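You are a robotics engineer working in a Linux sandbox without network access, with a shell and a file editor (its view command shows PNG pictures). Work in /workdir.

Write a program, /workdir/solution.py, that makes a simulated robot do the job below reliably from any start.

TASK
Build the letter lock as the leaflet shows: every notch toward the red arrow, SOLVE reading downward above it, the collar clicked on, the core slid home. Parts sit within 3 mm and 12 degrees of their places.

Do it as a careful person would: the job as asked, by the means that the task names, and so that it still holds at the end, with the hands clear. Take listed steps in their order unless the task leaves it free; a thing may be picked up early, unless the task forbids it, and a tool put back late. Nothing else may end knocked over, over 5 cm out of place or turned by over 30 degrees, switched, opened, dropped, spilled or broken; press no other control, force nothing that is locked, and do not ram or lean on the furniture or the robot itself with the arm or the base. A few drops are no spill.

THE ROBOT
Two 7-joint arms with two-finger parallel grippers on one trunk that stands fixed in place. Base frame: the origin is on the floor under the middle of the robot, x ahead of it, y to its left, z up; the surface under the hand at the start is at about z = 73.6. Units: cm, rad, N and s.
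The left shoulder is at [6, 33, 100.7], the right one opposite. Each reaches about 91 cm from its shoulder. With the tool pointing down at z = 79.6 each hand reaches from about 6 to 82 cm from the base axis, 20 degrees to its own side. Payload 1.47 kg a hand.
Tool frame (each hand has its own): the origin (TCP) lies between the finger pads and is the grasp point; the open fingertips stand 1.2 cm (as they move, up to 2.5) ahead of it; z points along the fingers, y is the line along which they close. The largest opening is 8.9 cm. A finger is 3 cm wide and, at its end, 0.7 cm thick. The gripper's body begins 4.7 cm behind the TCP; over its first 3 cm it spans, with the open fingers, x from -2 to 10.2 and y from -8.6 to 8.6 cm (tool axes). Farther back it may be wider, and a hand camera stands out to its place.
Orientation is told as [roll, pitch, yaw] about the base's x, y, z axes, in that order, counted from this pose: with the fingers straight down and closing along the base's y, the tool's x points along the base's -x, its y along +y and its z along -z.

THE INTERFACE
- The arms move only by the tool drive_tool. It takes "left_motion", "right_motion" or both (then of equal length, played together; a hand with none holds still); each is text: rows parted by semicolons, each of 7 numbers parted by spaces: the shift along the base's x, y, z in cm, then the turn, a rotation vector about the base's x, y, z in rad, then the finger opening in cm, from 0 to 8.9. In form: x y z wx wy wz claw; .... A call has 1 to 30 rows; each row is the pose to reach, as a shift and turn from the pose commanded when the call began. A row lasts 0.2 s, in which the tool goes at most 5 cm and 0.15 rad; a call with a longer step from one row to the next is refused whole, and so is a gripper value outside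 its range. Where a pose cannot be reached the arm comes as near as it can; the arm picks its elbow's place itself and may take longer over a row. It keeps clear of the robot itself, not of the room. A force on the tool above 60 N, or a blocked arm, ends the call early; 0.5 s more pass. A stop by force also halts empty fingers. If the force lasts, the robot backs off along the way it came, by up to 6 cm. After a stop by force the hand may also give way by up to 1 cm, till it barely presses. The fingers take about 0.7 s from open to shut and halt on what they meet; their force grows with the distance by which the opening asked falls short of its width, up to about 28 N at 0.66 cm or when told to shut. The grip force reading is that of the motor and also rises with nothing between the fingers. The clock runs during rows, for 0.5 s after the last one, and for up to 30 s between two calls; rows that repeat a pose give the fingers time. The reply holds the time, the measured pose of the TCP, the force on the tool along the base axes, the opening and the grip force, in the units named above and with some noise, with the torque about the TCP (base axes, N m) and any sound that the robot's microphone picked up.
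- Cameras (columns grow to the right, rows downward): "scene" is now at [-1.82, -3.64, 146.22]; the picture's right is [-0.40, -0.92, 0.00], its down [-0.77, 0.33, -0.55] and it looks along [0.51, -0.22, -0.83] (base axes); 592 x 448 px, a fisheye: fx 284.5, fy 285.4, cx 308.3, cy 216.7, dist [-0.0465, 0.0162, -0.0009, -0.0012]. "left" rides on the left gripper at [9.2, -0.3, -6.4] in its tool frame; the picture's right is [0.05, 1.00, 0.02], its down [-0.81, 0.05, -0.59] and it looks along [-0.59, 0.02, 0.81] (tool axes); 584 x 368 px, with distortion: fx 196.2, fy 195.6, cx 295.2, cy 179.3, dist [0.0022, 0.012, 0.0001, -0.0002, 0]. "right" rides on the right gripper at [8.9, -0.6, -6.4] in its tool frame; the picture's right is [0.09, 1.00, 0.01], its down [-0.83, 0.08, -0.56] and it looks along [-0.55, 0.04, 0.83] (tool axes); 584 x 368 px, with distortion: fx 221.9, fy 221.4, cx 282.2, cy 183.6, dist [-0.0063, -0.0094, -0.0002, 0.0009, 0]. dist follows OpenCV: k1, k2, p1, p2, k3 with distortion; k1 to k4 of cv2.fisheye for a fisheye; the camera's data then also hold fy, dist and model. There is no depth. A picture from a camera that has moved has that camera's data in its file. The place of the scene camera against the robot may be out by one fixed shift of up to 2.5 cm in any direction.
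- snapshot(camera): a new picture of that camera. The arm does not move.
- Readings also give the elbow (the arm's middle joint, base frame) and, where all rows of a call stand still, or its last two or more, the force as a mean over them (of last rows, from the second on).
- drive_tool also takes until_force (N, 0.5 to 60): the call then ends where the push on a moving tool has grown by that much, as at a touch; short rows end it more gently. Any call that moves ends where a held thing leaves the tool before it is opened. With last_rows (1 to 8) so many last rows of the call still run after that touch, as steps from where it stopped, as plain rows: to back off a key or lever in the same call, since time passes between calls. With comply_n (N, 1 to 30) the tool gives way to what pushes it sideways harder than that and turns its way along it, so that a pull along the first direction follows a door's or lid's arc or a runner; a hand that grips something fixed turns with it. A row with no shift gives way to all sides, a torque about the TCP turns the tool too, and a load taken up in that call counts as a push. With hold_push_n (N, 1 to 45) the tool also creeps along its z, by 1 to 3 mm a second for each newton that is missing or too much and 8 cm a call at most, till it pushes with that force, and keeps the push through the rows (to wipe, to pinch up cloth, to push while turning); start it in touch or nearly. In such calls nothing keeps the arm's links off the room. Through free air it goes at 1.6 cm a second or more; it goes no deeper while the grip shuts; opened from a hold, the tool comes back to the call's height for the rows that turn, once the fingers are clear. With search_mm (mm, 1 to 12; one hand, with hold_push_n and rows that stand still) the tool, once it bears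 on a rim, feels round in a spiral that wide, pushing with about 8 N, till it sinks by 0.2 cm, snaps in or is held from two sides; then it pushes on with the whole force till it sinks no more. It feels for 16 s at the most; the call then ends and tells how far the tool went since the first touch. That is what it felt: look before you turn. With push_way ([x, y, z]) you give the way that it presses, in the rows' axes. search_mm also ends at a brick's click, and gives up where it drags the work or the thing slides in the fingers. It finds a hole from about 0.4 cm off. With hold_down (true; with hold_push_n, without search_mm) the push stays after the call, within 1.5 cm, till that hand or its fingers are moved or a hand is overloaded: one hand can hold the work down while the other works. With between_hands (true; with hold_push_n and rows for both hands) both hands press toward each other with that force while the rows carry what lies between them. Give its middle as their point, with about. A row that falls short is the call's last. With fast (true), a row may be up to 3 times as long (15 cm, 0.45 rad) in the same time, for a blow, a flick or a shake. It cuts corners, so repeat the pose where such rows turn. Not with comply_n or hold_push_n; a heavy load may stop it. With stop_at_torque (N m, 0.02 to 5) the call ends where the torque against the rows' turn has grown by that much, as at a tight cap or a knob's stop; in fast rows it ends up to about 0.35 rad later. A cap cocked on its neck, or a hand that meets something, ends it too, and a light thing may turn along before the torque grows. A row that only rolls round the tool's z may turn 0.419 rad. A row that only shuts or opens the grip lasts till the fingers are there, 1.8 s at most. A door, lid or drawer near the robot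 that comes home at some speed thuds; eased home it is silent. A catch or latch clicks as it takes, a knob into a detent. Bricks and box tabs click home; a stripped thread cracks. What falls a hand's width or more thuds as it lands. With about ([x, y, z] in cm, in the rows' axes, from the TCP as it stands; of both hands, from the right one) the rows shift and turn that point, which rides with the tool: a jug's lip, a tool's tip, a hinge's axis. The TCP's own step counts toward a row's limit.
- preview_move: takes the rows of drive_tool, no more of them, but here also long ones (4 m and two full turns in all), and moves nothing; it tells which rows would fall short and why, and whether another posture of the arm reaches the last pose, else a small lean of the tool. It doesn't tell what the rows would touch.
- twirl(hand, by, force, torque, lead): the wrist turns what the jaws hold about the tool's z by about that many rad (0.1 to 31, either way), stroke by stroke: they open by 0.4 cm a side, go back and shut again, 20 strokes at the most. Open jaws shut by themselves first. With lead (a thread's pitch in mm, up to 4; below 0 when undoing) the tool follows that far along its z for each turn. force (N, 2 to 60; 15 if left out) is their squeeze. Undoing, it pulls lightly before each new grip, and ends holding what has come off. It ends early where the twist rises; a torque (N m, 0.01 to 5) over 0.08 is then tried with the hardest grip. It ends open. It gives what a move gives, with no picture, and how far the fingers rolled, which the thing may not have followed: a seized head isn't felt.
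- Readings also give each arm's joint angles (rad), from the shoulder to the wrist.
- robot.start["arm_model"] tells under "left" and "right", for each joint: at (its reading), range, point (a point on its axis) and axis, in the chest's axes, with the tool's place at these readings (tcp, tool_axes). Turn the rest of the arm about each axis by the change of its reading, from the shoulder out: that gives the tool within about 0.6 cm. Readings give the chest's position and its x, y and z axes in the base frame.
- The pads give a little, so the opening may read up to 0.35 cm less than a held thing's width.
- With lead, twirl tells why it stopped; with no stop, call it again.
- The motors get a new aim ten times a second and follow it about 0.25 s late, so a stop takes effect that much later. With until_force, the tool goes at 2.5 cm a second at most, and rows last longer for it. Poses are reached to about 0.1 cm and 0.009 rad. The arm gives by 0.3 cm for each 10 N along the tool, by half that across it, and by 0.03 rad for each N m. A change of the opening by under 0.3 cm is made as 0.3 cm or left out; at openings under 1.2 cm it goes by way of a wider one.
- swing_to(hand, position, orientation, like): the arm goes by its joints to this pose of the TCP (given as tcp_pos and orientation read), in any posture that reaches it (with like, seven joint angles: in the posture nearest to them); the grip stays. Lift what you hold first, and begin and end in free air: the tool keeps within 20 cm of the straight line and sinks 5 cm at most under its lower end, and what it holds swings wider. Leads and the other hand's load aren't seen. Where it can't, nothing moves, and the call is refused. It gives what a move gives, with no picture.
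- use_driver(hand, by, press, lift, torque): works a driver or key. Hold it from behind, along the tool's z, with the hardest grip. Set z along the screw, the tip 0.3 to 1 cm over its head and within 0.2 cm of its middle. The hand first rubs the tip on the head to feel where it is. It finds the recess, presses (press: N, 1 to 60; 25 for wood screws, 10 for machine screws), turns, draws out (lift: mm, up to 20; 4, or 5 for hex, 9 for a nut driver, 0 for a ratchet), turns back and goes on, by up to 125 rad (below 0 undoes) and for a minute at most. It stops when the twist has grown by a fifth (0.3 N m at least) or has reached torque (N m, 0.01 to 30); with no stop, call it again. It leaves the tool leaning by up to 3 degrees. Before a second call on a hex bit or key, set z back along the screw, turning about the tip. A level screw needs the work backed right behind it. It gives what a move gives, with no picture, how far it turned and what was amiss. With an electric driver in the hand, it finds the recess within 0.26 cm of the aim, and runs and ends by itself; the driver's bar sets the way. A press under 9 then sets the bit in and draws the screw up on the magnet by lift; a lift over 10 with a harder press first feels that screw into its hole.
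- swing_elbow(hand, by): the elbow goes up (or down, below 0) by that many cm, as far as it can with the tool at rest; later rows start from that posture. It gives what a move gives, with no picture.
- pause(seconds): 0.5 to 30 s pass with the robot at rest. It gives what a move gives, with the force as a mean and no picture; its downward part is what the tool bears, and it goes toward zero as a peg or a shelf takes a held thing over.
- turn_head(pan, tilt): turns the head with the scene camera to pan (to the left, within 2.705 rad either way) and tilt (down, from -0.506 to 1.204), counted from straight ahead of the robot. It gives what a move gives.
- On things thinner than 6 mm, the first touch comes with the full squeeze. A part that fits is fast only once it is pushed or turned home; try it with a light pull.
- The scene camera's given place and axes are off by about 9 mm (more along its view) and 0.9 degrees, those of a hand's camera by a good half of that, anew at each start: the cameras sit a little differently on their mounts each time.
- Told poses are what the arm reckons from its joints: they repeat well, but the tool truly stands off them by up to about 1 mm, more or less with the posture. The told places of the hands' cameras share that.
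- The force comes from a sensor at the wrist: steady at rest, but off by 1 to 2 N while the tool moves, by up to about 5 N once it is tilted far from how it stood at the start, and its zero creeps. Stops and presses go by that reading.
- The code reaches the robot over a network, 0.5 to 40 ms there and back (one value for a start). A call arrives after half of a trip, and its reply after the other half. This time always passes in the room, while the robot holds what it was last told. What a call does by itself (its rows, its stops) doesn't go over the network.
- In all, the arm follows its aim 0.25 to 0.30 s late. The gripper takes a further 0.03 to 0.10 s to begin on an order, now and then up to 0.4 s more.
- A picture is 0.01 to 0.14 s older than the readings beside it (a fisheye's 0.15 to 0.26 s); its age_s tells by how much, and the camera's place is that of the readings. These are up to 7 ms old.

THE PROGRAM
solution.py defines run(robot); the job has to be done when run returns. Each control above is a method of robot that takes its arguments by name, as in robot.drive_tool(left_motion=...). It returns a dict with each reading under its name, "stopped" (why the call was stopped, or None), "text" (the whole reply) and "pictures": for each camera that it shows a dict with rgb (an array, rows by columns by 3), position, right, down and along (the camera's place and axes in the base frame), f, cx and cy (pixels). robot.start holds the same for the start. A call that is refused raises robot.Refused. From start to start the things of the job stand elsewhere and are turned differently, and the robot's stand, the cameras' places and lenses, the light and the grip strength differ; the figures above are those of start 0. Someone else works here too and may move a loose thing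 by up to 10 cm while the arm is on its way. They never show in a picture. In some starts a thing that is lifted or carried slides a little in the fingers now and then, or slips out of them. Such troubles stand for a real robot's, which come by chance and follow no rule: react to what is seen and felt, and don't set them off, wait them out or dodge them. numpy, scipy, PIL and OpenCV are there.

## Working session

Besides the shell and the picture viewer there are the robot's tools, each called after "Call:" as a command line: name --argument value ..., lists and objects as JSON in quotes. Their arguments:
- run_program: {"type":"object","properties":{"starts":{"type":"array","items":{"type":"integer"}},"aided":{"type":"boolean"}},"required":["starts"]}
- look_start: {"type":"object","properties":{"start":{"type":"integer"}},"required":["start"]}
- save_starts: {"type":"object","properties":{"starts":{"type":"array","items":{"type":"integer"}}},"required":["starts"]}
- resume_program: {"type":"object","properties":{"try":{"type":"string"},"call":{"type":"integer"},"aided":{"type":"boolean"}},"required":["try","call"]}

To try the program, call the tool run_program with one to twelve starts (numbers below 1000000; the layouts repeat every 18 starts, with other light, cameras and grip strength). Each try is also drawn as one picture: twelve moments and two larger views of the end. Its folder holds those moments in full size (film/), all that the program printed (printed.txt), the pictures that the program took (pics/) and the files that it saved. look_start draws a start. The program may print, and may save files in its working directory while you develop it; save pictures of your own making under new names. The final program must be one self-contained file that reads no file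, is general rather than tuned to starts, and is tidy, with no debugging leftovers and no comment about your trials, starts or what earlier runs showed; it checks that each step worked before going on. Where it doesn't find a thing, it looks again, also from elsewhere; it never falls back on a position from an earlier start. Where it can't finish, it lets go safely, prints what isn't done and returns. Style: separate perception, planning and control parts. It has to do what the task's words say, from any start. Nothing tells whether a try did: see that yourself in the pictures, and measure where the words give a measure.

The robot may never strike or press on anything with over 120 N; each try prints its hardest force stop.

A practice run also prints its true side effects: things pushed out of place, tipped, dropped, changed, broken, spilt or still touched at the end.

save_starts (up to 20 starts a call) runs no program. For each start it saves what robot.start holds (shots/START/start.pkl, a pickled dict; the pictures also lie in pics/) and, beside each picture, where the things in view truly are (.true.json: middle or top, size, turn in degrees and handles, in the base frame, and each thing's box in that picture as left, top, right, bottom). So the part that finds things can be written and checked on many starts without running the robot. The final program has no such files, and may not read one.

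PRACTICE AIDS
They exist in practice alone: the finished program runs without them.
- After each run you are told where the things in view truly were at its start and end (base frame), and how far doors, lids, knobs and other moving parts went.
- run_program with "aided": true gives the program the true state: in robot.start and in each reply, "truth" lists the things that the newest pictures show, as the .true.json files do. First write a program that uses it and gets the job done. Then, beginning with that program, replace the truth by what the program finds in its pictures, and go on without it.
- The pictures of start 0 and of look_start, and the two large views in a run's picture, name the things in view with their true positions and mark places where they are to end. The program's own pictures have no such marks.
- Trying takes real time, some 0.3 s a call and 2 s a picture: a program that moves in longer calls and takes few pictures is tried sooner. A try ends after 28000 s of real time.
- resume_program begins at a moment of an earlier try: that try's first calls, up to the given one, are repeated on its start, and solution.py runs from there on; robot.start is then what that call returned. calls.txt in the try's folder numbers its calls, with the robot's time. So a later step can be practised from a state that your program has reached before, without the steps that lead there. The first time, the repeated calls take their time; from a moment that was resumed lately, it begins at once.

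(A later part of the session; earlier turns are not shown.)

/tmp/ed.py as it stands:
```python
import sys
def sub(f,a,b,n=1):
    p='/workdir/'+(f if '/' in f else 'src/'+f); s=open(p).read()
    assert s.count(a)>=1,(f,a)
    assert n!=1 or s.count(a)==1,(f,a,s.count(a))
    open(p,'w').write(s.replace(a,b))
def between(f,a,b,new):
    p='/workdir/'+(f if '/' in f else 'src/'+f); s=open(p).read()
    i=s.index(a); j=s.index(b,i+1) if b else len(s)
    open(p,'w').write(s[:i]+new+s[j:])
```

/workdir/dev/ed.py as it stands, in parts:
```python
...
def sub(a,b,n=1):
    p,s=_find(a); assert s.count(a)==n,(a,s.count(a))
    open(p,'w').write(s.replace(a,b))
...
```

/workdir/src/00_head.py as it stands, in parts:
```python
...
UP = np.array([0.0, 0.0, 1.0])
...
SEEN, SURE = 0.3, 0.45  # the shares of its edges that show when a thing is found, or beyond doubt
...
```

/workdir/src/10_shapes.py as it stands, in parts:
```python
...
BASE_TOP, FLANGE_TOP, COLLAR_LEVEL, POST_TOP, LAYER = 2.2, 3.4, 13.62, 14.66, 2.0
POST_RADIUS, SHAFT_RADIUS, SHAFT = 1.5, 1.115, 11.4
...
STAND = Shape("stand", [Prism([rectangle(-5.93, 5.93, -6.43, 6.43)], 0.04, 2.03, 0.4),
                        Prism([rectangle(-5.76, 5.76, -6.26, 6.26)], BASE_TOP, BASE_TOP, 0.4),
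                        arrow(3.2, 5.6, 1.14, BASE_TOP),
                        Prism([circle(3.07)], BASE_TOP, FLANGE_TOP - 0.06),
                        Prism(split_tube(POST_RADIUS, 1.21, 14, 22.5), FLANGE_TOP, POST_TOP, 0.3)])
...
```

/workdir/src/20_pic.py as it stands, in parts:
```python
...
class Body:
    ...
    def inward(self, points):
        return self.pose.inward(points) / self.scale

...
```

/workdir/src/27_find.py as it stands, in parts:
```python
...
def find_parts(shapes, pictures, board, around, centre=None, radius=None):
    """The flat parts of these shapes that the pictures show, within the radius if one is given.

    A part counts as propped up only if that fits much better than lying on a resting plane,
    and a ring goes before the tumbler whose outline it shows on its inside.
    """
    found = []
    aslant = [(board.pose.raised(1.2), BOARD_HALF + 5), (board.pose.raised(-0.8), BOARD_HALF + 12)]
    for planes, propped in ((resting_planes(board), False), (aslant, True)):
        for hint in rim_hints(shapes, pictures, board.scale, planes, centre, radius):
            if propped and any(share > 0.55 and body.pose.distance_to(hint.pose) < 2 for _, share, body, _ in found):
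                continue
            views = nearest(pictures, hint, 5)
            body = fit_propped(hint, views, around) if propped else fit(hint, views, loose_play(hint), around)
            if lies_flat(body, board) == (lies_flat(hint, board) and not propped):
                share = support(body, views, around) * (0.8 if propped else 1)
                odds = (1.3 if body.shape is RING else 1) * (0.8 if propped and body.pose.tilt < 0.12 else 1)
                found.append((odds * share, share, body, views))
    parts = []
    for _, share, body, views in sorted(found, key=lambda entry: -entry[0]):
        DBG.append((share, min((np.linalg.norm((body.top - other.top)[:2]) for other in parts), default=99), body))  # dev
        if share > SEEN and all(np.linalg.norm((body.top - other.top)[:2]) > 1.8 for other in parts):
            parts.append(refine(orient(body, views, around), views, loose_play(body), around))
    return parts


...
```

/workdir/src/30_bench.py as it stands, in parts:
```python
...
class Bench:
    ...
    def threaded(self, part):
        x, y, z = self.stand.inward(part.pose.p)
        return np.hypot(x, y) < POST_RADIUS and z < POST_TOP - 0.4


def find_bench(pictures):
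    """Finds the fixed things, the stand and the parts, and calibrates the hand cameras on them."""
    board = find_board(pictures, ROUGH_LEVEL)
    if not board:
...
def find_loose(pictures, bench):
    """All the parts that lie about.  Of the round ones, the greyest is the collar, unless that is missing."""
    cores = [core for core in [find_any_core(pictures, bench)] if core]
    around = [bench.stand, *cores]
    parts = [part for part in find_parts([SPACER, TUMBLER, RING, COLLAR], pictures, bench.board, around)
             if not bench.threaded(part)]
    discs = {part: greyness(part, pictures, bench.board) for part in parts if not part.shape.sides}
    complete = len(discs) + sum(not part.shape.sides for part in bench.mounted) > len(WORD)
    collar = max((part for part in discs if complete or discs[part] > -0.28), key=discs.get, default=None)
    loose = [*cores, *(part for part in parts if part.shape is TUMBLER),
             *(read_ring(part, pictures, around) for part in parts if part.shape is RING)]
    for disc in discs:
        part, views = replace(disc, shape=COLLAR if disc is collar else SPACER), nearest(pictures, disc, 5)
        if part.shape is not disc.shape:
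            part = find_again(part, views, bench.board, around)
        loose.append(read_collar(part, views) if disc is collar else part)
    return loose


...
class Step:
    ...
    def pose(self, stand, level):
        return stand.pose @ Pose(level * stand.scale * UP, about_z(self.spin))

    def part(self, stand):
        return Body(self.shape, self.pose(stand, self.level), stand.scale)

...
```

```bash
cd /workdir && cat src/70_job.py; cat dev/build.py dev/hooks.py dev/ed.py
```

```text
# ======================================================================================
# The job
# ======================================================================================

TRIES = 14
SHIFTS = [(0.05 * x, 0.08 * y, 0) for x, y in ((2, 0), (-2, 0), (-1, -1), (1, 1), (-1, 1), (1, -1), (0, 0),
                                               (-4, 0), (4, 0), (-3, -1), (-3, 1), (3, 1), (3, -1))]
SPINS = (0.0, 0.04, -0.04, 0.0, 0.08, -0.08)


class Job:
    """Works through the leaflet.  After any trouble it looks over the table again and goes on."""

    def __init__(self, robot):
        self.rig, self.steps = Rig(robot), leaflet_steps()
        self.arms = self.rig.arms
        self.bench = self.planner = self.post_views = None
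        self.twists = cycle((0.0, 0.3, -0.3))

    @property
    def to_do(self):
        return self.steps[len(self.bench.mounted) if self.bench else 0:]

    def go(self, arm, goal):
        self.park(self.arms[OTHER[arm.hand]])
        arm.travel(self.planner.route(arm.hand, goal))

    def park(self, arm):
        rest = rest_leg(arm, self.bench.board)[0]
        if arm.aim.distance_to(rest) > 4:
            arm.travel(self.planner.route(arm.hand, rest))

    def spot_board(self):
        """The board, roughly, as the head's camera shows it."""
        for arm in self.arms.values():
            arm.swing(*rest_leg(arm))
        for pan in (0.0, -0.6, 0.6, 0.0):
            board = find_board([self.rig.look("scene")], ROUGH_LEVEL)
            if board:
                return board
            self.rig.call("turn_head", pan=pan, tilt=1.0)
        raise Trouble("the board is not to be seen")

    def survey(self):
        """Looks over the whole table with both hands, each time from other places."""
        board, twist, pictures = self.bench.board if self.bench else self.spot_board(), next(self.twists), []
        for arm in self.arms.values() if self.bench else ():
            self.park(arm)
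        for arm in self.arms.values():
            for leg in survey_legs(arm, board, twist):
                arm.swing(*leg)
                pictures.append(self.rig.look(arm.hand))
        if self.bench:
            review_bench(pictures, self.bench)
        else:
            self.bench = find_bench(pictures)
            self.planner = Planner(self.arms, self.bench)
        self.post_views = nearest(pictures, Body(SPACER, Pose(self.bench.stand.top), self.bench.scale), 2)
        note("survey", len(self.bench.loose), "of", len(self.to_do), self.bench.stand.pose.p, self.bench.scale)  # dev

    def missing(self, shape):
        in_hand = [arm.load for arm in self.arms.values() if arm.load]
        return sum(step.shape is shape for step in self.to_do) > sum(part.shape is shape for part in self.bench.loose + in_hand)

    def take_stock(self):
        """Finds out where everything is, and frees the hands."""
        for _ in range(2):
            self.survey()
            step = self.to_do[0]
            for arm in self.arms.values():
                if arm.load:
                    self.lay_down(arm, step)
            if self.missing(step.shape):
                self.look_on_post(step)
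            if not any(self.missing(step.shape) for step in self.to_do):
                return

    def look_on_post(self, step):
        """A part that has left the fingers may have landed on the post."""
        pick = self.planner.post_view(step)
        arm = self.arms[pick.hand]
        self.go(arm, pick.tool)
        self.check_seat(arm, step, POST_TOP, self.post_views)

    def fetch(self, step):
        """Takes a part for the step, after a close look at it."""
        views = []
        for _ in range(8):
            pick = self.planner.next_pick(step)
            arm, part, planned = self.arms[pick.hand], pick.part, replace(pick.part)
            note(step.name, pick.hand, part.shape.name, part.pose.p, "tilt", part.pose.tilt, "grip", tool_angles(pick.held_by.R)[:2], pick.spread)  # dev
            arm.set_opening(pick.opening)
            self.go(arm, pick.hover)
            views.append(self.rig.look(arm.hand))
            seen = measure_loose(part, views, self.bench)
            if not seen:
                self.planner.tried.append(pick)
                raise Trouble(f"the {part.shape.name} is no longer where it was")
            part.pose, part.upside_down = seen.pose, seen.upside_down
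            if (seen.pose.angle_to(planned.pose) < 0.15 and seen.pose.distance_to(planned.pose) < 0.5
                    and seen.upside_down == planned.upside_down and self.planner.can_pick(pick, 0.0)):
                break
        else:
            raise Trouble(f"the {step.shape.name} looks different each time")
        self.planner.tried.append(pick)
        arm.move(pick.tool.shifted(0.5 * (pick.hover.p - pick.tool.p)))
        arm.move(pick.tool, step=0.4, limit=TOUCH)
        arm.grasp(part)
        self.bench.loose.remove(part)
        on_post = self.bench.stand.top[2] - part.outward(part.shape.points)[:, 2].min() if self.bench.threaded(part) else 0
        arm.move(pick.tool.raised(2.0 + on_post), step=0.5, limit=BUMP)
        if part.shape is RING:
            self.see_load(arm, self.rig.look(arm.hand))
        return arm

    def lay_down(self, arm, step=None):
        """Sets the load on a free spot of the board; one that topples over has to be found anew."""
        as_it_is = replace(arm.grip, part=replace(arm.held, upside_down=False))
        stop = self.planner.stopover(arm.grip, step) or self.planner.stopover(as_it_is)
        if not stop:
            raise Trouble(f"there is no place to lay the {arm.load.shape.name} down")
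        note(" lay down", stop.part.pose.p, "FLIP" * int(stop.turns_over), tool_angles(stop.tool.R))  # dev
        self.go(arm, stop.tool.raised(HOVER))
        topples = stop.turns_over
        if not topples and self.see_load(arm, self.rig.look(arm.hand)):
            stop = replace(arm.grip, part=arm.held.at(Pose(stop.part.pose.p, about_z(arm.held.pose.yaw))))
        arm.move(stop.tool.raised(1.5), step=0.5, limit=BUMP)
        arm.press_down(1.5 if topples else 2.5, TOUCH, 0.15)
        arm.set_opening(WIDE_OPEN if topples else stop.opening)
        if not topples:
            self.bench.loose.append(stop.part)
        arm.move(arm.aim.shifted(stop.hover.p - stop.tool.p), step=0.7)

    def see_load(self, arm, picture):
        seen = measure_held(arm.held, arm.pose, picture, self.bench)
        if seen:
            arm.load = seen.at(arm.pose.inverse() @ seen.pose)
        return seen

    def see_stand(self, picture, hiding):
        stand = measure_stand([picture], self.bench, self.bench.stand, [hiding])
        if not stand:
            raise Trouble("the stand is no longer where it was")
        self.bench.stand = stand

    def sight(self, arm, step):
        """Measures the load and what it goes onto in one picture; gives the pose of its seat."""
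        bench, picture = self.bench, self.rig.look(arm.hand)
        if not self.see_load(arm, picture):
            raise Trouble(f"the {step.shape.name} does not show between the fingers")
        self.see_stand(picture, arm.held)
        seat = step.pose(bench.stand, step.level)
        if step.shape is RING:
            tumbler = fit(bench.lock[-1], [picture], play(0.1, 0.1, 0.002, 0.02), [bench.stand, arm.held])
            note("  tumbler", (bench.lock[-1].pose.inverse() @ tumbler.pose).twist, support(tumbler, [picture], [bench.stand, arm.held]))  # dev
            seat = Pose(tumbler.pose.p, about_z(tumbler.pose.yaw + step.spin))
        show(picture, [arm.held, *bench.lock[:-1], tumbler if step.shape is RING else bench.lock[-1]])  # dev
        return seat

    def bring_over_post(self, arm, step):
        """Tells whether the load could be brought there in a grip that is fit for mounting it."""
        for _ in range(3):
            if not self.planner.can_mount(arm.grip, step):
                break
            self.go(arm, arm.holding_at(step.pose(self.bench.stand, ABOVE_POST)))
            self.sight(arm, step)
            if arm.near(arm.holding_at(step.pose(self.bench.stand, ABOVE_POST)), 0.6, 0.1):
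                return True
        return False

    def feed(self, arm, step):
        """Lowers the load as far as the hand can take it; where it catches, feels round for the way."""
        scale, shifts, spins = self.bench.scale, cycle(SHIFTS), cycle(SPINS)
        mouth = (TUMBLER.height if step.shape is RING else POST_TOP - step.level) * scale
        arm.move(arm.holding_at(step.pose(self.bench.stand, step.level).raised(mouth + 0.9)), step=0.5, limit=TOUCH)
        shift, spin = np.zeros(3), 0.0
        for _ in range(TRIES):
            seat = self.sight(arm, step).shifted(shift).spun(spin)
            slide = (release_level(arm.load, arm.grip.held_by, step.level) - step.level) * scale

            def height():
                return arm.held.pose.p[2] - seat.p[2]

            arm.move(arm.holding_at(seat.raised(min(height(), mouth + 0.4))), step=0.5)
            for stop, force, pace in ((max(mouth - 0.6, slide), TOUCH, 0.12), (slide + 0.6, 1.5 * TOUCH, 0.4),
                                      (slide or -0.3, 1.5 * TOUCH, 0.15)):
                if arm.press_down(height() - stop, force, pace):
                    break
            note(" fed" if height() < slide + 0.4 else " CAUGHT", arm.held.pose.p - seat.p, "m", mouth, "s", slide, shift[:2], spin, arm.force)  # dev
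            if height() < slide + 0.4:
                return
            if height() > mouth - 0.35:
                shift = about_z(tool_angles(arm.aim.R)[0]) @ next(shifts)
            else:
                spin = next(spins)
            arm.move(arm.aim.raised(0.8), step=0.4)
        raise Trouble(f"the {step.shape.name} does not go down to its seat")

    def click_collar(self, arm):
        """Presses the collar home with both fingertips beside the post."""
        stand, axes = self.bench.stand, tool_axes(tool_angles(arm.aim.R)[0])
        arm.set_opening(2 * POST_RADIUS * stand.scale + 0.8)
        above = Pose(stand.top + (finger_reach(arm.gap) + 0.9) * UP, axes)
        for force in (18, 34, 52, 52):
            if "snap" not in self.rig.sounds:
                arm.move(above, step=0.5)
                arm.press_down(3.0, force, 0.15)
                note(" pressed", force, arm.pose.p - above.p, arm.force)  # dev
        arm.move(above.raised(1.0), step=0.5)
        if "snap" not in self.rig.sounds:
            print("collar: pressed down hard, but no click was heard")

    def check_seat(self, arm, step, highest, other_views=(), presumed=None):
        """Counts the part on the post as mounted if it sits right, or else as loose, to be taken off again."""
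        bench, picture = self.bench, self.rig.look(arm.hand)
        self.see_stand(picture, step.part(bench.stand))
        part = measure_threaded(step.part(bench.stand), highest - step.level, [picture, *other_views], bench) or presumed
        if part and step.is_met_by(part, bench.stand):
            if step.shape is COLLAR:
                self.click_collar(arm)
            bench.mounted.append(part.at(bench.stand.pose.inverse() @ part.pose))
        elif part:
            note(" NOT SEATED")  # dev
            bench.loose.append(part)

    def mount(self, arm, step):
        self.rig.sounds = ""
        self.feed(arm, step)
        self.see_stand(self.rig.look(arm.hand), arm.held)
        stand, part = self.bench.stand, arm.held
        askew = wrap(step.pose(stand, step.level).yaw - part.pose.yaw)
        if step.shape is RING and abs(askew) > 0.02:
            arm.move(arm.holding_at((arm.aim @ arm.load.pose).spun(askew).raised(0.1)))
        arm.set_opening(part.width + 1.0)
        arm.move(arm.aim.raised(max(stand.top[2] + 1.5 - part.pose.p[2], 0) if step.shape is not CORE else 3.5), step=2.0)
        self.check_seat(arm, step, self.bench.level_of(part), presumed=step.part(stand))

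    def carry_out(self, step):
        """Tells whether the step could be done."""
        sure = self.bench is not None
        for _ in range(TRIES):
            try:
                if not sure:
                    self.take_stock()
                    sure = True
                    checkpoint(self)  # dev
                else:
                    arm = self.fetch(step)
                    if arm.load.shape is step.shape and self.bring_over_post(arm, step):
                        self.mount(arm, step)
                    else:
                        sure = not arm.grip.turns_over
                        self.lay_down(arm, step)
            except (Trouble, ValueError) as trouble:
                note("TROUBLE", step.name, trouble)  # dev
                print(f"{step.name}: {trouble}")
                sure = False
            if step not in self.to_do:
                self.planner.tried.clear()
                checkpoint(self)  # dev
                return True
        return False

    def let_go(self, arm):
        """Lays the load on a free spot, or else sets it gently on whatever is below."""
        try:
            self.lay_down(arm)
        except Trouble:
            if arm.load:
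                arm.press_down(arm.held.pose.p[2] - self.bench.board.pose.p[2] + 2, TOUCH, 0.4)
                arm.set_opening(WIDE_OPEN)

    def clear_hands(self):
        for arm in self.arms.values() if self.bench else ():
            try:
                if arm.load:
                    self.let_go(arm)
                self.park(arm)
            except Trouble as trouble:
                print(f"clearing the {arm.hand} hand: {trouble}")


def run(robot):
    job = Job(robot)
    restore(job)  # dev
    for step in job.to_do:
        if not job.carry_out(step):
            break
    job.clear_hands()
    print("Not done: " + ", ".join(step.name for step in job.to_do) if job.to_do else "The lock is built.")
"""build.py final | dev [stop_at] | resume RUN STEP [stop_at]"""
import sys,glob,re,ast
src=''.join(open(f).read() for f in sorted(glob.glob('/workdir/src/*.py')))
mode=sys.argv[1]
if mode=='final':
    out=''.join(l for l in src.splitlines(True) if not l.rstrip().endswith('# dev'))
else:
    state,call=None,0; rest=sys.argv[2:]
    if mode=='resume':
        for l in open(f'/workdir/runs/{rest[0]}/states.txt'):
            n,c,s=ast.literal_eval(l)
            if n==int(rest[1]): state,call=s,c; break
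        print('resume',rest[0],'call',call); rest=rest[2:]
    out=src+open('/workdir/dev/hooks.py').read()+f'STOP_AT={int(rest[0]) if rest else 99}\nCALL0={call}\nSTATE={state!r}\n'
import os
if os.environ.get('EXP'): out+=open(os.environ['EXP']).read()
compile(out,'solution.py','exec'); open('/workdir/solution.py','w').write(out)


# ---- development hooks
import pickle, time, base64, zlib
np.set_printoptions(precision=3, suppress=True, linewidth=200)
DBG = []
DEV = {"calls": 0, "shown": 0, "t0": time.time()}
def note(*a):
    with open("log.txt", "a") as f: print(f"[{DEV['calls']}]", *(f"{x:.3f}" if isinstance(x, (float, np.floating)) else x for x in a), file=f)
def record(rig, control, arguments, reply):
    DEV["calls"] += 1
    with open("replies.txt", "a") as f:
        f.write(f"[{DEV['calls']}] {control} { {k: v for k, v in arguments.items() if 'motion' not in k} } t={time.time()-DEV['t0']:.0f} :: " + " | ".join(reply["text"].splitlines()) + "\n")
    for key in reply:
        if "sound" in key or "hear" in key: note("SOUND", reply[key])
    for t in reply.get("truth") or []:
        key = (t["name"], tuple(np.round(t["centre"], 1)))
        old = DEV.setdefault("truth", [])
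        if not any(k[0] == key[0] and np.linalg.norm(np.subtract(k[1], key[1])) < 0.35 for k in old):
            old.append(key)
            if DEV["calls"] > 48 and min(np.linalg.norm(a.pose.p[:2] - key[1][:2]) for a in rig.arms.values() if a.load or 1) > (4 if any(a.load for a in rig.arms.values()) else 0): note("TRUTH", key[0], np.array(key[1]), t.get("yaw"), t.get("tilt"))
    if control == "snapshot":
        r = {k: v for k, v in rig.reading.items() if k not in ("text", "arm_model")}
        r["pictures"] = {c: {**d, "rgb": cv2.imencode(".jpg", np.asarray(d["rgb"]), [1, 97, cv2.IMWRITE_JPEG_SAMPLING_FACTOR, cv2.IMWRITE_JPEG_SAMPLING_FACTOR_444])[1]} for c, d in r["pictures"].items()}
        r["mounts"] = {k: m.twist for k, m in rig.mounts.items()}
        DEV["last"] = DEV["calls"]
        with open("shots.pkl", "ab") as f: pickle.dump(("shot", DEV["calls"], r), f)
def pack(b): return (b.shape.name, b.pose.twist.tolist(), float(b.scale))
def unpack(t): return Body({s.name: s for s in (STAND, BOARD, SPACER, TUMBLER, RING, COLLAR, CORE)}[t[0]], Pose().nudged(np.array(t[1])), t[2])
def show(picture, bodies, around=()):
    with open("shots.pkl", "ab") as f: pickle.dump(("fit", DEV["last"], ([pack(b) for b in bodies], [pack(b) for b in around])), f)
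def checkpoint(job):
    b = job.bench
    state = dict(board=pack(b.board), stand=pack(b.stand), leaflet=b.leaflet.twist.tolist(), box=b.box.twist.tolist(), loose=[pack(x) for x in b.loose], mounted=[pack(x) for x in b.mounted],
                 mounts={k: m.twist.tolist() for k, m in job.rig.mounts.items()}, arms={h: (a.aim.twist.tolist(), float(a.opening)) for h, a in job.arms.items()})
    with open("states.txt", "a") as f: f.write(repr((len(b.mounted), DEV["calls"], state)) + "\n")
    if len(b.mounted) >= STOP_AT: raise SystemExit
def restore(job):
    if not STATE: return False
    s = STATE
    job.bench = Bench(unpack(s["board"]), unpack(s["stand"]), Pose().nudged(np.array(s["leaflet"])), Pose().nudged(np.array(s["box"])), [unpack(x) for x in s["loose"]], [unpack(x) for x in s["mounted"]])
    job.planner = Planner(job.arms, job.bench)
    for k, t in s["mounts"].items(): job.rig.mounts[k] = Pose().nudged(np.array(t))
    for h, (t, o) in s["arms"].items(): job.arms[h].aim, job.arms[h].opening = Pose().nudged(np.array(t)), o
    DEV["calls"] = CALL0
    return True
Arm.force = property(lambda self: np.array(self.rig.reading[f'{self.hand}_wrist_force']))
_run = run
def run(robot):
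    try: _run(robot)
    except SystemExit: pass
    print("real time %.0f s, cpu %.0f s" % (time.time() - DEV["t0"], time.process_time()))
import glob
def _find(a):
    hits=[p for p in sorted(glob.glob('/workdir/src/*.py'))+['/workdir/dev/hooks.py'] if a in open(p).read()]
    assert len(hits)==1,(a,hits)
    return hits[0],open(hits[0]).read()
def sub(a,b,n=1):
    p,s=_find(a); assert s.count(a)==n,(a,s.count(a))
    open(p,'w').write(s.replace(a,b))
def between(a,b,new):
    p,s=_find(a); i=s.index(a); j=s.index(b,i+1) if b else len(s)
    open(p,'w').write(s[:i]+new+s[j:])
```

```bash
cd /workdir && mkdir -p bak/025b && cp -r src dev/*.py bak/025b/ && cat dev/plan_test.py dev/survey_test.py dev/later_test.py dev/drop_test.py dev/par.sh dev/par2.sh dev/env.py; cat dev/shots.py dev/drops.py
```

```text
exec(open('/workdir/dev/surv.py').read())
class FA:
    def __init__(s,start,h,b):
        s.hand=h; s.load=None; s.chain=Kinematics(start,h); s.aim,s.joints=rest_leg(s,b); s.pose=s.aim; s.gap=7
    def go(s,route):
        for g,q in route:
            s.joints=q if q is not None else s.chain.track(stroke(s.aim,g),s.joints)[-1]; s.pose=s.aim=g
def setup(s):
    P,b,st=calibrated(s); F,L,B=found(s,b.scale); T=truth(s)
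    for i,x in enumerate(F):
        if x.shape is RING:
            t=min(T,key=lambda t:np.linalg.norm(t['centre']-x.pose.p)); F[i]=x.at(x.pose.spun(np.radians(t['yaw']-90)-x.pose.yaw))
    D=sorted([x for x in F if x.shape in(SPACER,COLLAR)],key=lambda x:greyness(x,P,b))
    for x in D: x.shape=COLLAR if x is D[-1] else SPACER
    if os.environ.get('FLIP'):
        for x in [D[-1],*[x for x in F if x.shape is RING][:2]]: x.upside_down=True
    bench=Bench(b,st,L,B,F); start=load(f'/workdir/shots/{s}/start.pkl'); arms={h:FA(start,h,b) for h in HANDS}
    return bench,arms,Planner(arms,bench)
def simulate(bench,arms,pl):
    out=[]; st=bench.stand
    def go(a,goal):
        o=arms[OTHER[a.hand]]; r=rest_leg(o,bench.board)[0]
        if o.aim.distance_to(r)>4: o.go(pl.route(o.hand,r))
        a.go(pl.route(a.hand,goal))
    for step in leaflet_steps():
        for k in range(6):
            try:
                pk=pl.next_pick(step); a=arms[pk.hand]; o='%s%d'%(pk.hand[0],round(10*tool_angles(pk.held_by.R)[1]))+{1.3:'',1.0:"'",.6:'"'}[pk.spread]; a.gap=pk.opening
                go(a,pk.hover); a.go([(pk.tool,None),(pk.tool.raised(2),None)]); bench.loose.remove(pk.part); a.load=pk.part.at(pk.held_by.inverse()); a.gap=pk.part.width
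                if pk.part.shape is step.shape and pl.can_mount(pk,step):
                    go(a,step.pose(st,ABOVE_POST)@pk.held_by); a.load=None; out.append(o); break
                sp=pl.stopover(pk,step); go(a,sp.tool.raised(HOVER)); a.load=None; bench.loose.append(sp.part if not sp.turns_over else Body(sp.part.shape,Pose([*(sp.part.pose.p-3*heading(tool_angles(sp.tool.R)[0]))[:2],bench.board.pose.p[2]],about_z(1.0)),bench.scale)); o+='FLIP%d'%(10*tool_angles(sp.tool.R)[0]) if sp.turns_over else ''; out.append(o+'(%s->%s)'%(pk.part.shape.name,sp.part.pose.p[:2].round()))
            except Trouble as e:
                out.append('!!%s %s %s'%(step.name,e,[x.pose.p.round() for x in bench.lying(step.shape)]))
                for a in arms.values(): a.load=None
                if 'reached' in str(e): bench.loose.remove(bench.lying(step.shape)[0])
                break
        bench.mounted.append(step.part(st).at(st.pose.inverse()@step.pose(st,step.level)))
    return out
if sys.argv[0].endswith('plan_test.py'):
  for s in map(int,sys.argv[1:]):
    t0=time.time(); print(s,*simulate(*setup(s)),'%.0fs'%(time.time()-t0))
exec(open('/workdir/dev/shots.py').read())
def note(*a):
    if a[0]=="  red": print(a[1].round(2),end=" ")
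for run in sys.argv[1:]:
    P,_=first_survey(run); t0=time.time(); DBG.clear(); b=find_bench(P); T=truth(int(run.split('start')[1])); o=[]
    for t in T:
        if t['name']=='stand': continue
        dist=lambda x:np.linalg.norm((x.pose.outward(x.height/2*UP)-t['centre'])[:2])
        x=min(b.loose,key=dist); dy=abs(np.degrees(wrap(x.pose.yaw-np.radians(t['yaw']-90))))
        if x.shape is not SH[t['name']] or dist(x)>0.4 or abs(np.degrees(x.pose.tilt)-t['tilt'])>3 or (dy>8 and x.shape is not RING) or x.upside_down: o.append((t['name'],x.shape.name,'%.2f'%dist(x),t['tilt'],round(np.degrees(x.pose.tilt)),round(dy),x.upside_down))
    near=lambda x:min(b.loose,key=lambda p:np.linalg.norm((p.top-x.top)[:2]))
    best={};riv=[]
    for s,a,x in DBG:
        p=near(x)
        if np.linalg.norm((p.top-x.top)[:2])<1.8:
            k=s*(1.3 if x.shape is RING else 1); best.setdefault(p,(k,s))
            if x.shape is not p.shape and (x.shape.sides or p.shape.sides): riv.append((k/best[p][0],p.shape.name[:3]+'>'+x.shape.name[:3]))
    g=sorted(round(float(greyness(x,P,b.board)),2) for x in b.lying(SPACER,COLLAR))
    print(run,len(b.loose),[(x.shape.name[:3],round(float(b.board.inward(x.pose.p)[2]),1),round(np.degrees(x.pose.tilt)),'%.2f'%support(x,nearest(P,x,4),[b.stand])) for x in b.lying(COLLAR,CORE)],o,'min %.2f'%min(v[1] for v in best.values()),'riv %.2f %s'%max(riv),'grey',g[-2:],'b/s %.2f %.2f'%(support(b.board,P),support(b.stand,P)),['%s %.2f/%.1f'%(x.shape.name[:3],s,a) for s,a,x in DBG if 0.25<s<0.35 and a>1.8 and not b.threaded(x)],flush=True); del P
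exec(open('/workdir/dev/drops.py').read())
import re
for run in sys.argv[1:]:
    S,F=shots(run); states=[ast.literal_eval(l) for l in open(f'runs/{run}/states.txt')]
    for l in [l for l in open(f'runs/{run}/log.txt') if 'survey' in l][1:][-3:]:
        c=int(l[1:l.index(']')]); s=([x for x in states if x[1]<=c] or states)[-1][2]; b=bench_of(s)
        P=[picture(S[k]) for k in sorted(S) if c-42<k<=c]; DBG.clear(); review_bench(P,b)
        print(run,l.split(' [')[0],'now',len(b.loose),'flipped',[x.shape.name for x in b.loose if x.upside_down],['%s %.2f/%.1f %s %.1f'%(x.shape.name[:3],s,a,b.stand.inward(x.pose.p).round(1),x.pose.tilt) for s,a,x in DBG if 0.23<s<0.35 and a>1.8 and not b.threaded(x)][:4],flush=True); del P
exec(open('/workdir/dev/drops.py').read())
for run in sys.argv[1:]:
    run='018_start'+run
    for c,P,b,T in surveys(run)[1:]:
        t0=time.time(); DBG.clear(); b.loose=find_loose(P,b)
        miss,extra=compare(b.loose,T); z=b.board.pose.p[2]
        print(run,c,'found',len(b.loose),'collar',[(x.pose.p.round(1).tolist(),round(np.degrees(x.pose.tilt))) for x in b.lying(COLLAR)],'%.0fs'%(time.time()-t0),'marginal',['%s %.2f/%.1f'%(x.shape.name[:3],s,a) for s,a,x in DBG if 0.26<s<0.37 and a>1.8 and not b.threaded(x)])
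        for t in miss: print('   MISS',t['name'],np.array(t['centre'])-[0,0,z],t['tilt'])
        for x in extra: print('   extra',x.shape.name,(x.pose.outward(x.height/2*UP)-[0,0,z]).round(1),round(np.degrees(x.pose.tilt)),'%.2f'%support(x,nearest(P,x,3),[b.stand]))
#!/bin/bash
export OMP_NUM_THREADS=1 OPENBLAS_NUM_THREADS=1
python3 $1 0 1 2 3 4 5 6 7 8 > /tmp/o1 2>&1 &
python3 $1 9 10 11 12 13 14 15 16 17 > /tmp/o2 2>&1
wait; cat /tmp/o1 /tmp/o2
#!/bin/bash
export OMP_NUM_THREADS=1 OPENBLAS_NUM_THREADS=1
s=$1; shift; a=("$@"); h=$(( (${#a[@]}+1)/2 ))
python3 $s "${a[@]:0:$h}" > /tmp/o1 2>&1 &
python3 $s "${a[@]:$h}" > /tmp/o2 2>&1
wait; cat /tmp/o1 /tmp/o2
import glob,pickle,time,json,sys,os
sys.path.insert(0,'/workdir/dev')
from mont import mont
for f in sorted(glob.glob('/workdir/src/*.py')): exec(compile(open(f).read(),f,'exec'))
np.set_printoptions(precision=3,suppress=True,linewidth=170)
def load(f): return pickle.load(open(f,'rb'))
def truth(s):
    T={}
    for c in ['scene','left','right']:
        for t in json.load(open(f'/workdir/shots/{s%18}/pics/000_{c}.true.json'))['things']: T[(t['name'],tuple(t['centre']))]=t
    N={'lock stand':'stand','spacer ring':'spacer','brass tumbler':'tumbler','letter ring':'ring'}
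    return [{**t,'name':N[t['name']]} for t in T.values()]
def draw(pic,bodies,zoom=2,crop=None,around=(),size=None):
    im=pic.rgb[:,:,::-1].astype(np.uint8); o=np.zeros(2)
    if crop is not None:
        px=pic.project(crop.outward(crop.shape.points)); c=(px.max(0)+px.min(0))/2; r=np.ptp(px,axis=0).max()*0.62
        zoom=size/(2*r); o=c-r
        im=cv2.warpAffine(im,np.array([[zoom,0,-o[0]*zoom],[0,zoom,-o[1]*zoom]]),(size,size),flags=cv2.INTER_CUBIC)
    else: im=cv2.warpAffine(im,np.array([[zoom,0,0],[0,zoom,0.]]),(int(im.shape[1]*zoom),int(im.shape[0]*zoom)),flags=cv2.INTER_CUBIC)
    for b in bodies:
        ol=Outline(b,pic,[a for a in list(around)+list(bodies) if a is not b])
        for p,e in zip((ol.pixels-o)*zoom,ol.evidence()):
            x,y=int(round(p[0])),int(round(p[1]))
            if 0<=x<im.shape[1]-1 and 0<=y<im.shape[0]-1: im[y:y+(2 if zoom>3 else 1),x:x+(2 if zoom>3 else 1)]=(255,255,0) if e>0.3 else (255,0,255)
    return np.ascontiguousarray(im if pic.camera=='scene' else im[::-1,::-1])
def note(*a): pass
def show(*a): pass
DBG=[]
exec(open('/workdir/dev/env.py').read())
SHP={s.name:s for s in (STAND,BOARD,SPACER,TUMBLER,RING,COLLAR,CORE)}
def unpack(t): return Body(SHP[t[0]],Pose().nudged(np.array(t[1])),t[2])
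def shots(run):
    S,F={},{}
    with open(f'/workdir/runs/{run}/shots.pkl','rb') as f:
        while True:
            try: k,n,d=pickle.load(f)
            except EOFError: break
            (S if k=='shot' else F)[n]=d
    return S,F
def picture(r):
    r=dict(r); r['pictures']={c:{**d,'rgb':cv2.imdecode(d['rgb'],1)} for c,d in r['pictures'].items()}
    return Picture(r,list(r['pictures'])[0],{k:Pose().nudged(t) for k,t in r['mounts'].items()})
if __name__=='__main__' and sys.argv[0].endswith('shots.py'):
    S,F=shots(sys.argv[1]); ims=[]; size=int(os.environ.get('SZ',450))
    for a in sys.argv[2:]:
        n=int(a.rstrip('fwn')); n=max(k for k in S if k<=n); p=picture(S[n]); B,A=([unpack(t) for t in x] for x in F.get(n,([],[])))
        if 'f' in a or not B: im=draw(p,[] if 'n' in a else B,size/368,around=A)
        else: im=draw(p,[] if 'n' in a else B,crop=replace(B[0],scale=B[0].scale*(2 if 'w' in a else 1.1)),around=A,size=size)
        cv2.putText(im,str(n),(4,20),0,0.7,(255,255,255),2); ims.append(im)
    mont(ims,'/tmp/a.png',min(len(ims),1800//max(i.shape[1] for i in ims)))
def first_survey(run):
    S,F=shots(run); ks=[k for k in sorted(S) if 'scene' not in S[k]['pictures']]
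    end=int(open(f'/workdir/runs/{run}/log.txt').readline()[1:].split(']')[0]) if os.path.exists(f'/workdir/runs/{run}/log.txt') else 999
    P=[picture(S[k]) for k in ks if k<=end]
    for p in P: p.mounts=P[0].mounts
    return P,[S[k] for k in ks if k<=end]
SH={'stand':STAND,'spacer':SPACER,'tumbler':TUMBLER,'ring':RING}
exec(open('/workdir/dev/shots.py').read())
import ast
NM={'spacer ring':'spacer','brass tumbler':'tumbler','letter ring':'letter ring','lock collar':'collar','toothed core':'core'}
def bench_of(s): return Bench(unpack(s["board"]), unpack(s["stand"]), Pose().nudged(np.array(s["leaflet"])), Pose().nudged(np.array(s["box"])), [unpack(x) for x in s["loose"]], [unpack(x) for x in s["mounted"]])
def surveys(run):
    S,F=shots(run); out=[]
    for l in open(f'/workdir/runs/{run}/states.txt'):
        n,c,s=ast.literal_eval(l); ks=[k for k in sorted(S) if c-42<k<=c]
        T={}
        for k in ks:
            for t in S[k].get('truth') or []:
                if t['name'] in NM and not any(np.linalg.norm(np.subtract(o['centre'],t['centre']))<0.3 and o['name']==NM[t['name']] for o in T.values()): T[len(T)]={**t,'name':NM[t['name']]}
        out.append((c,[picture(S[k]) for k in ks],bench_of(s),list(T.values())))
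    return out
def compare(loose,T):
    miss=[];used=[]
    for t in T:
        m=[b for b in loose if b.shape.name==t['name'] and np.linalg.norm(b.pose.outward(b.height/2*UP)-t['centre'])<(0.4 if t['name']!='core' else 0.8) and min(abs(np.degrees(b.pose.tilt)-t['tilt']),abs(180-np.degrees(b.pose.tilt)-t['tilt']))<7]
        if m: used.append(m[0])
        else: miss.append(t)
    names={t['name'] for t in T}
    return miss,[b for b in loose if b not in used and b.shape.name in names]
RUNS=[f'018_start{s}' for s in (0,4,6,7,11,13)]
```

```bash
cd /workdir && cat > /tmp/e.py <<'EOF'
exec(open('/workdir/dev/ed.py').read())
sub('''        return np.hypot(x, y) < POST_RADIUS and z < POST_TOP - 0.4
''','''        return np.hypot(x, y) < POST_RADIUS and z < POST_TOP - 0.4

    def inside_base(self, part):
        """Whether the part is only a likeness in the edges of the stand's base."""
        return np.all(np.abs(self.stand.inward(part.pose.p)) < STAND.prisms[0].high - 0.2 * UP)
''')
sub('''             if not bench.threaded(part)]
''','''             if not bench.threaded(part) and not bench.inside_base(part)]
''')
sub('if share > SEEN and all(np.linalg.norm((body.top','if share > 0.9 * SEEN and all(np.linalg.norm((body.top')
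EOF
python3 /tmp/e.py; export OMP_NUM_THREADS=1 OPENBLAS_NUM_THREADS=1; (timeout 560 python3 dev/drop_test.py 0 4 6 > /tmp/o1 2>&1 &  timeout 560 python3 dev/drop_test.py 7 11 13 > /tmp/o2 2>&1; wait); cat /tmp/o1 /tmp/o2
```

```text
018_start0 142 found 17 collar [([49.5, -19.6, 77.3], 1)] 43s marginal ['col 0.36/99.0']
018_start0 227 found 17 collar [([49.5, -19.6, 77.2], 0)] 41s marginal ['spa 0.37/3.2']
018_start0 312 found 17 collar [([49.5, -19.6, 77.2], 1)] 48s marginal ['spa 0.36/3.2', 'spa 0.34/3.7']
018_start0 402 found 17 collar [([49.5, -19.6, 77.2], 1)] 55s marginal ['spa 0.36/3.4', 'col 0.35/99.0']
018_start4 145 found 17 collar [([43.2, 0.9, 75.9], 11)] 43s marginal ['spa 0.36/3.7', 'col 0.37/99.0']
018_start4 234 found 17 collar [([43.2, 0.8, 75.9], 10)] 50s marginal ['spa 0.37/3.0', 'col 0.27/3.7']
018_start4 320 found 17 collar [([43.2, 0.9, 76.0], 11)] 43s marginal ['spa 0.35/3.0', 'col 0.29/3.7']
018_start4 413 found 17 collar [([43.8, 1.0, 76.0], 12)] 46s marginal ['spa 0.34/3.2', 'col 0.35/99.0']
018_start6 142 found 17 collar [([46.4, -16.6, 76.4], 0)] 46s marginal []
018_start6 234 found 16 collar [([46.4, -16.6, 76.4], 0)] 47s marginal []
018_start6 317 found 16 collar [([46.4, -16.6, 76.3], 0)] 47s marginal []
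018_start6 413 found 15 collar [([46.4, -16.6, 76.3], 0)] 38s marginal ['tum 0.26/9.8']
018_start7 143 found 17 collar [([52.1, -4.1, 76.0], 0)] 38s marginal []
018_start7 223 found 17 collar [([52.1, -4.1, 76.0], 0)] 40s marginal []
018_start7 306 found 17 collar [([52.1, -4.1, 76.0], 0)] 44s marginal []
018_start7 400 found 16 collar [([52.1, -4.1, 76.0], 0)] 45s marginal ['col 0.31/12.0', 'spa 0.29/99.0']
   MISS spacer [ 48.1   -23.7     0.965] 180
018_start11 142 found 16 collar [([36.5, 0.2, 74.6], 0)] 39s marginal ['tum 0.36/17.5', 'tum 0.34/10.4']
   MISS spacer [47.1   16.8    1.459] 163
018_start11 221 found 17 collar [([36.4, 0.2, 74.6], 0)] 51s marginal ['tum 0.36/17.4', 'tum 0.36/5.5', 'spa 0.31/1.9']
018_start11 300 found 16 collar [([36.5, 0.2, 74.6], 0)] 53s marginal ['tum 0.33/17.5', 'spa 0.35/6.1']
   MISS spacer [46.7   16.5    1.259] 155
018_start11 393 found 15 collar [([36.5, 0.2, 74.6], 0)] 41s marginal ['tum 0.36/25.5', 'spa 0.33/4.8', 'tum 0.29/2.6']
   MISS spacer [46.6   16.2    1.259] 157
018_start13 143 found 16 collar [([43.4, 6.3, 75.8], 0)] 43s marginal []
   MISS letter ring [ 27.3   -10.1   -74.877] 0
018_start13 225 found 16 collar [([43.4, 6.3, 75.8], 0)] 32s marginal ['tum 0.37/11.7']
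   MISS letter ring [ 27.3   -10.1   -74.877] 0
018_start13 307 found 16 collar [([43.4, 6.3, 75.7], 0)] 41s marginal ['tum 0.35/6.4']
   MISS letter ring [ 27.3   -10.1   -74.877] 0
018_start13 407 found 15 collar [([43.4, 6.3, 75.7], 0)] 45s marginal []
   MISS tumbler [52.2   13.6   13.423] 59
   MISS letter ring [ 27.3   -10.1   -74.877] 0
```

```bash
cd /workdir; grep -n -E "TROUBLE|spacer [0-9]|lay down|survey" runs/025_start140/log.txt | cut -c1-200; python3 - <<'EOF'
import ast
for l in open('/workdir/runs/025_start140/states.txt'):
    n,c,s=ast.literal_eval(l); print(n,c,end='; ')
EOF
```

```text
1:[46] survey 17 of 17 [43.229 -3.323 76.312] 0.980
2:[46] spacer 1 left spacer [56.447 12.753 76.312] tilt 0.000 grip [-1.571 -0.   ] 1.300
48:[144] spacer 2 left spacer [43.732 15.575 76.312] tilt 0.000 grip [-2.356 -0.   ] 1.300
88:[231] spacer 3 right spacer [ 32.884 -44.015  76.312] tilt 0.000 grip [-1.047 -0.   ] 1.300
128:[318] spacer 4 left spacer [66.872 28.425 76.312] tilt 0.000 grip [-0.262 -0.   ] 1.300
168:[405] spacer 5 left spacer [76.345 15.01  75.985] tilt 0.458 grip [-2.618 -0.75 ] 1.300
170:[412] spacer 5 left spacer [76.233 15.026 76.098] tilt 0.537 grip [-0.   -0.75] 1.300
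172:[418] spacer 5 left tumbler [72.891  8.67  76.312] tilt 0.000 grip [-0.524 -0.25 ] 1.300
175:[429]  lay down [46.266 12.534 76.312]  [ 2.619 -0.25  -0.004]
177:[438] spacer 5 left collar [76.466 25.533 76.312] tilt 0.000 grip [-1.309 -0.   ] 1.300
181:[449]  lay down [48.593 24.061 76.312]  [ 2.879 -0.001 -0.002]
184:[458] TROUBLE spacer 5 no spacer can be reached
186:[502] survey 5 of 5 [43.225 -3.313 76.312] 0.980
187:[502] spacer 5 left spacer [76.272 15.03  76.129] tilt 0.457 grip [-0.   -0.75] 1.300
0 46; 1 73; 2 101; 3 144; 4 173; 5 201; 6 231; 7 259; 8 288; 9 318; 10 347; 11 375; 12 405; 12 502; 13 529; 14 557; 15 593; 16 627; 17 657; 
```

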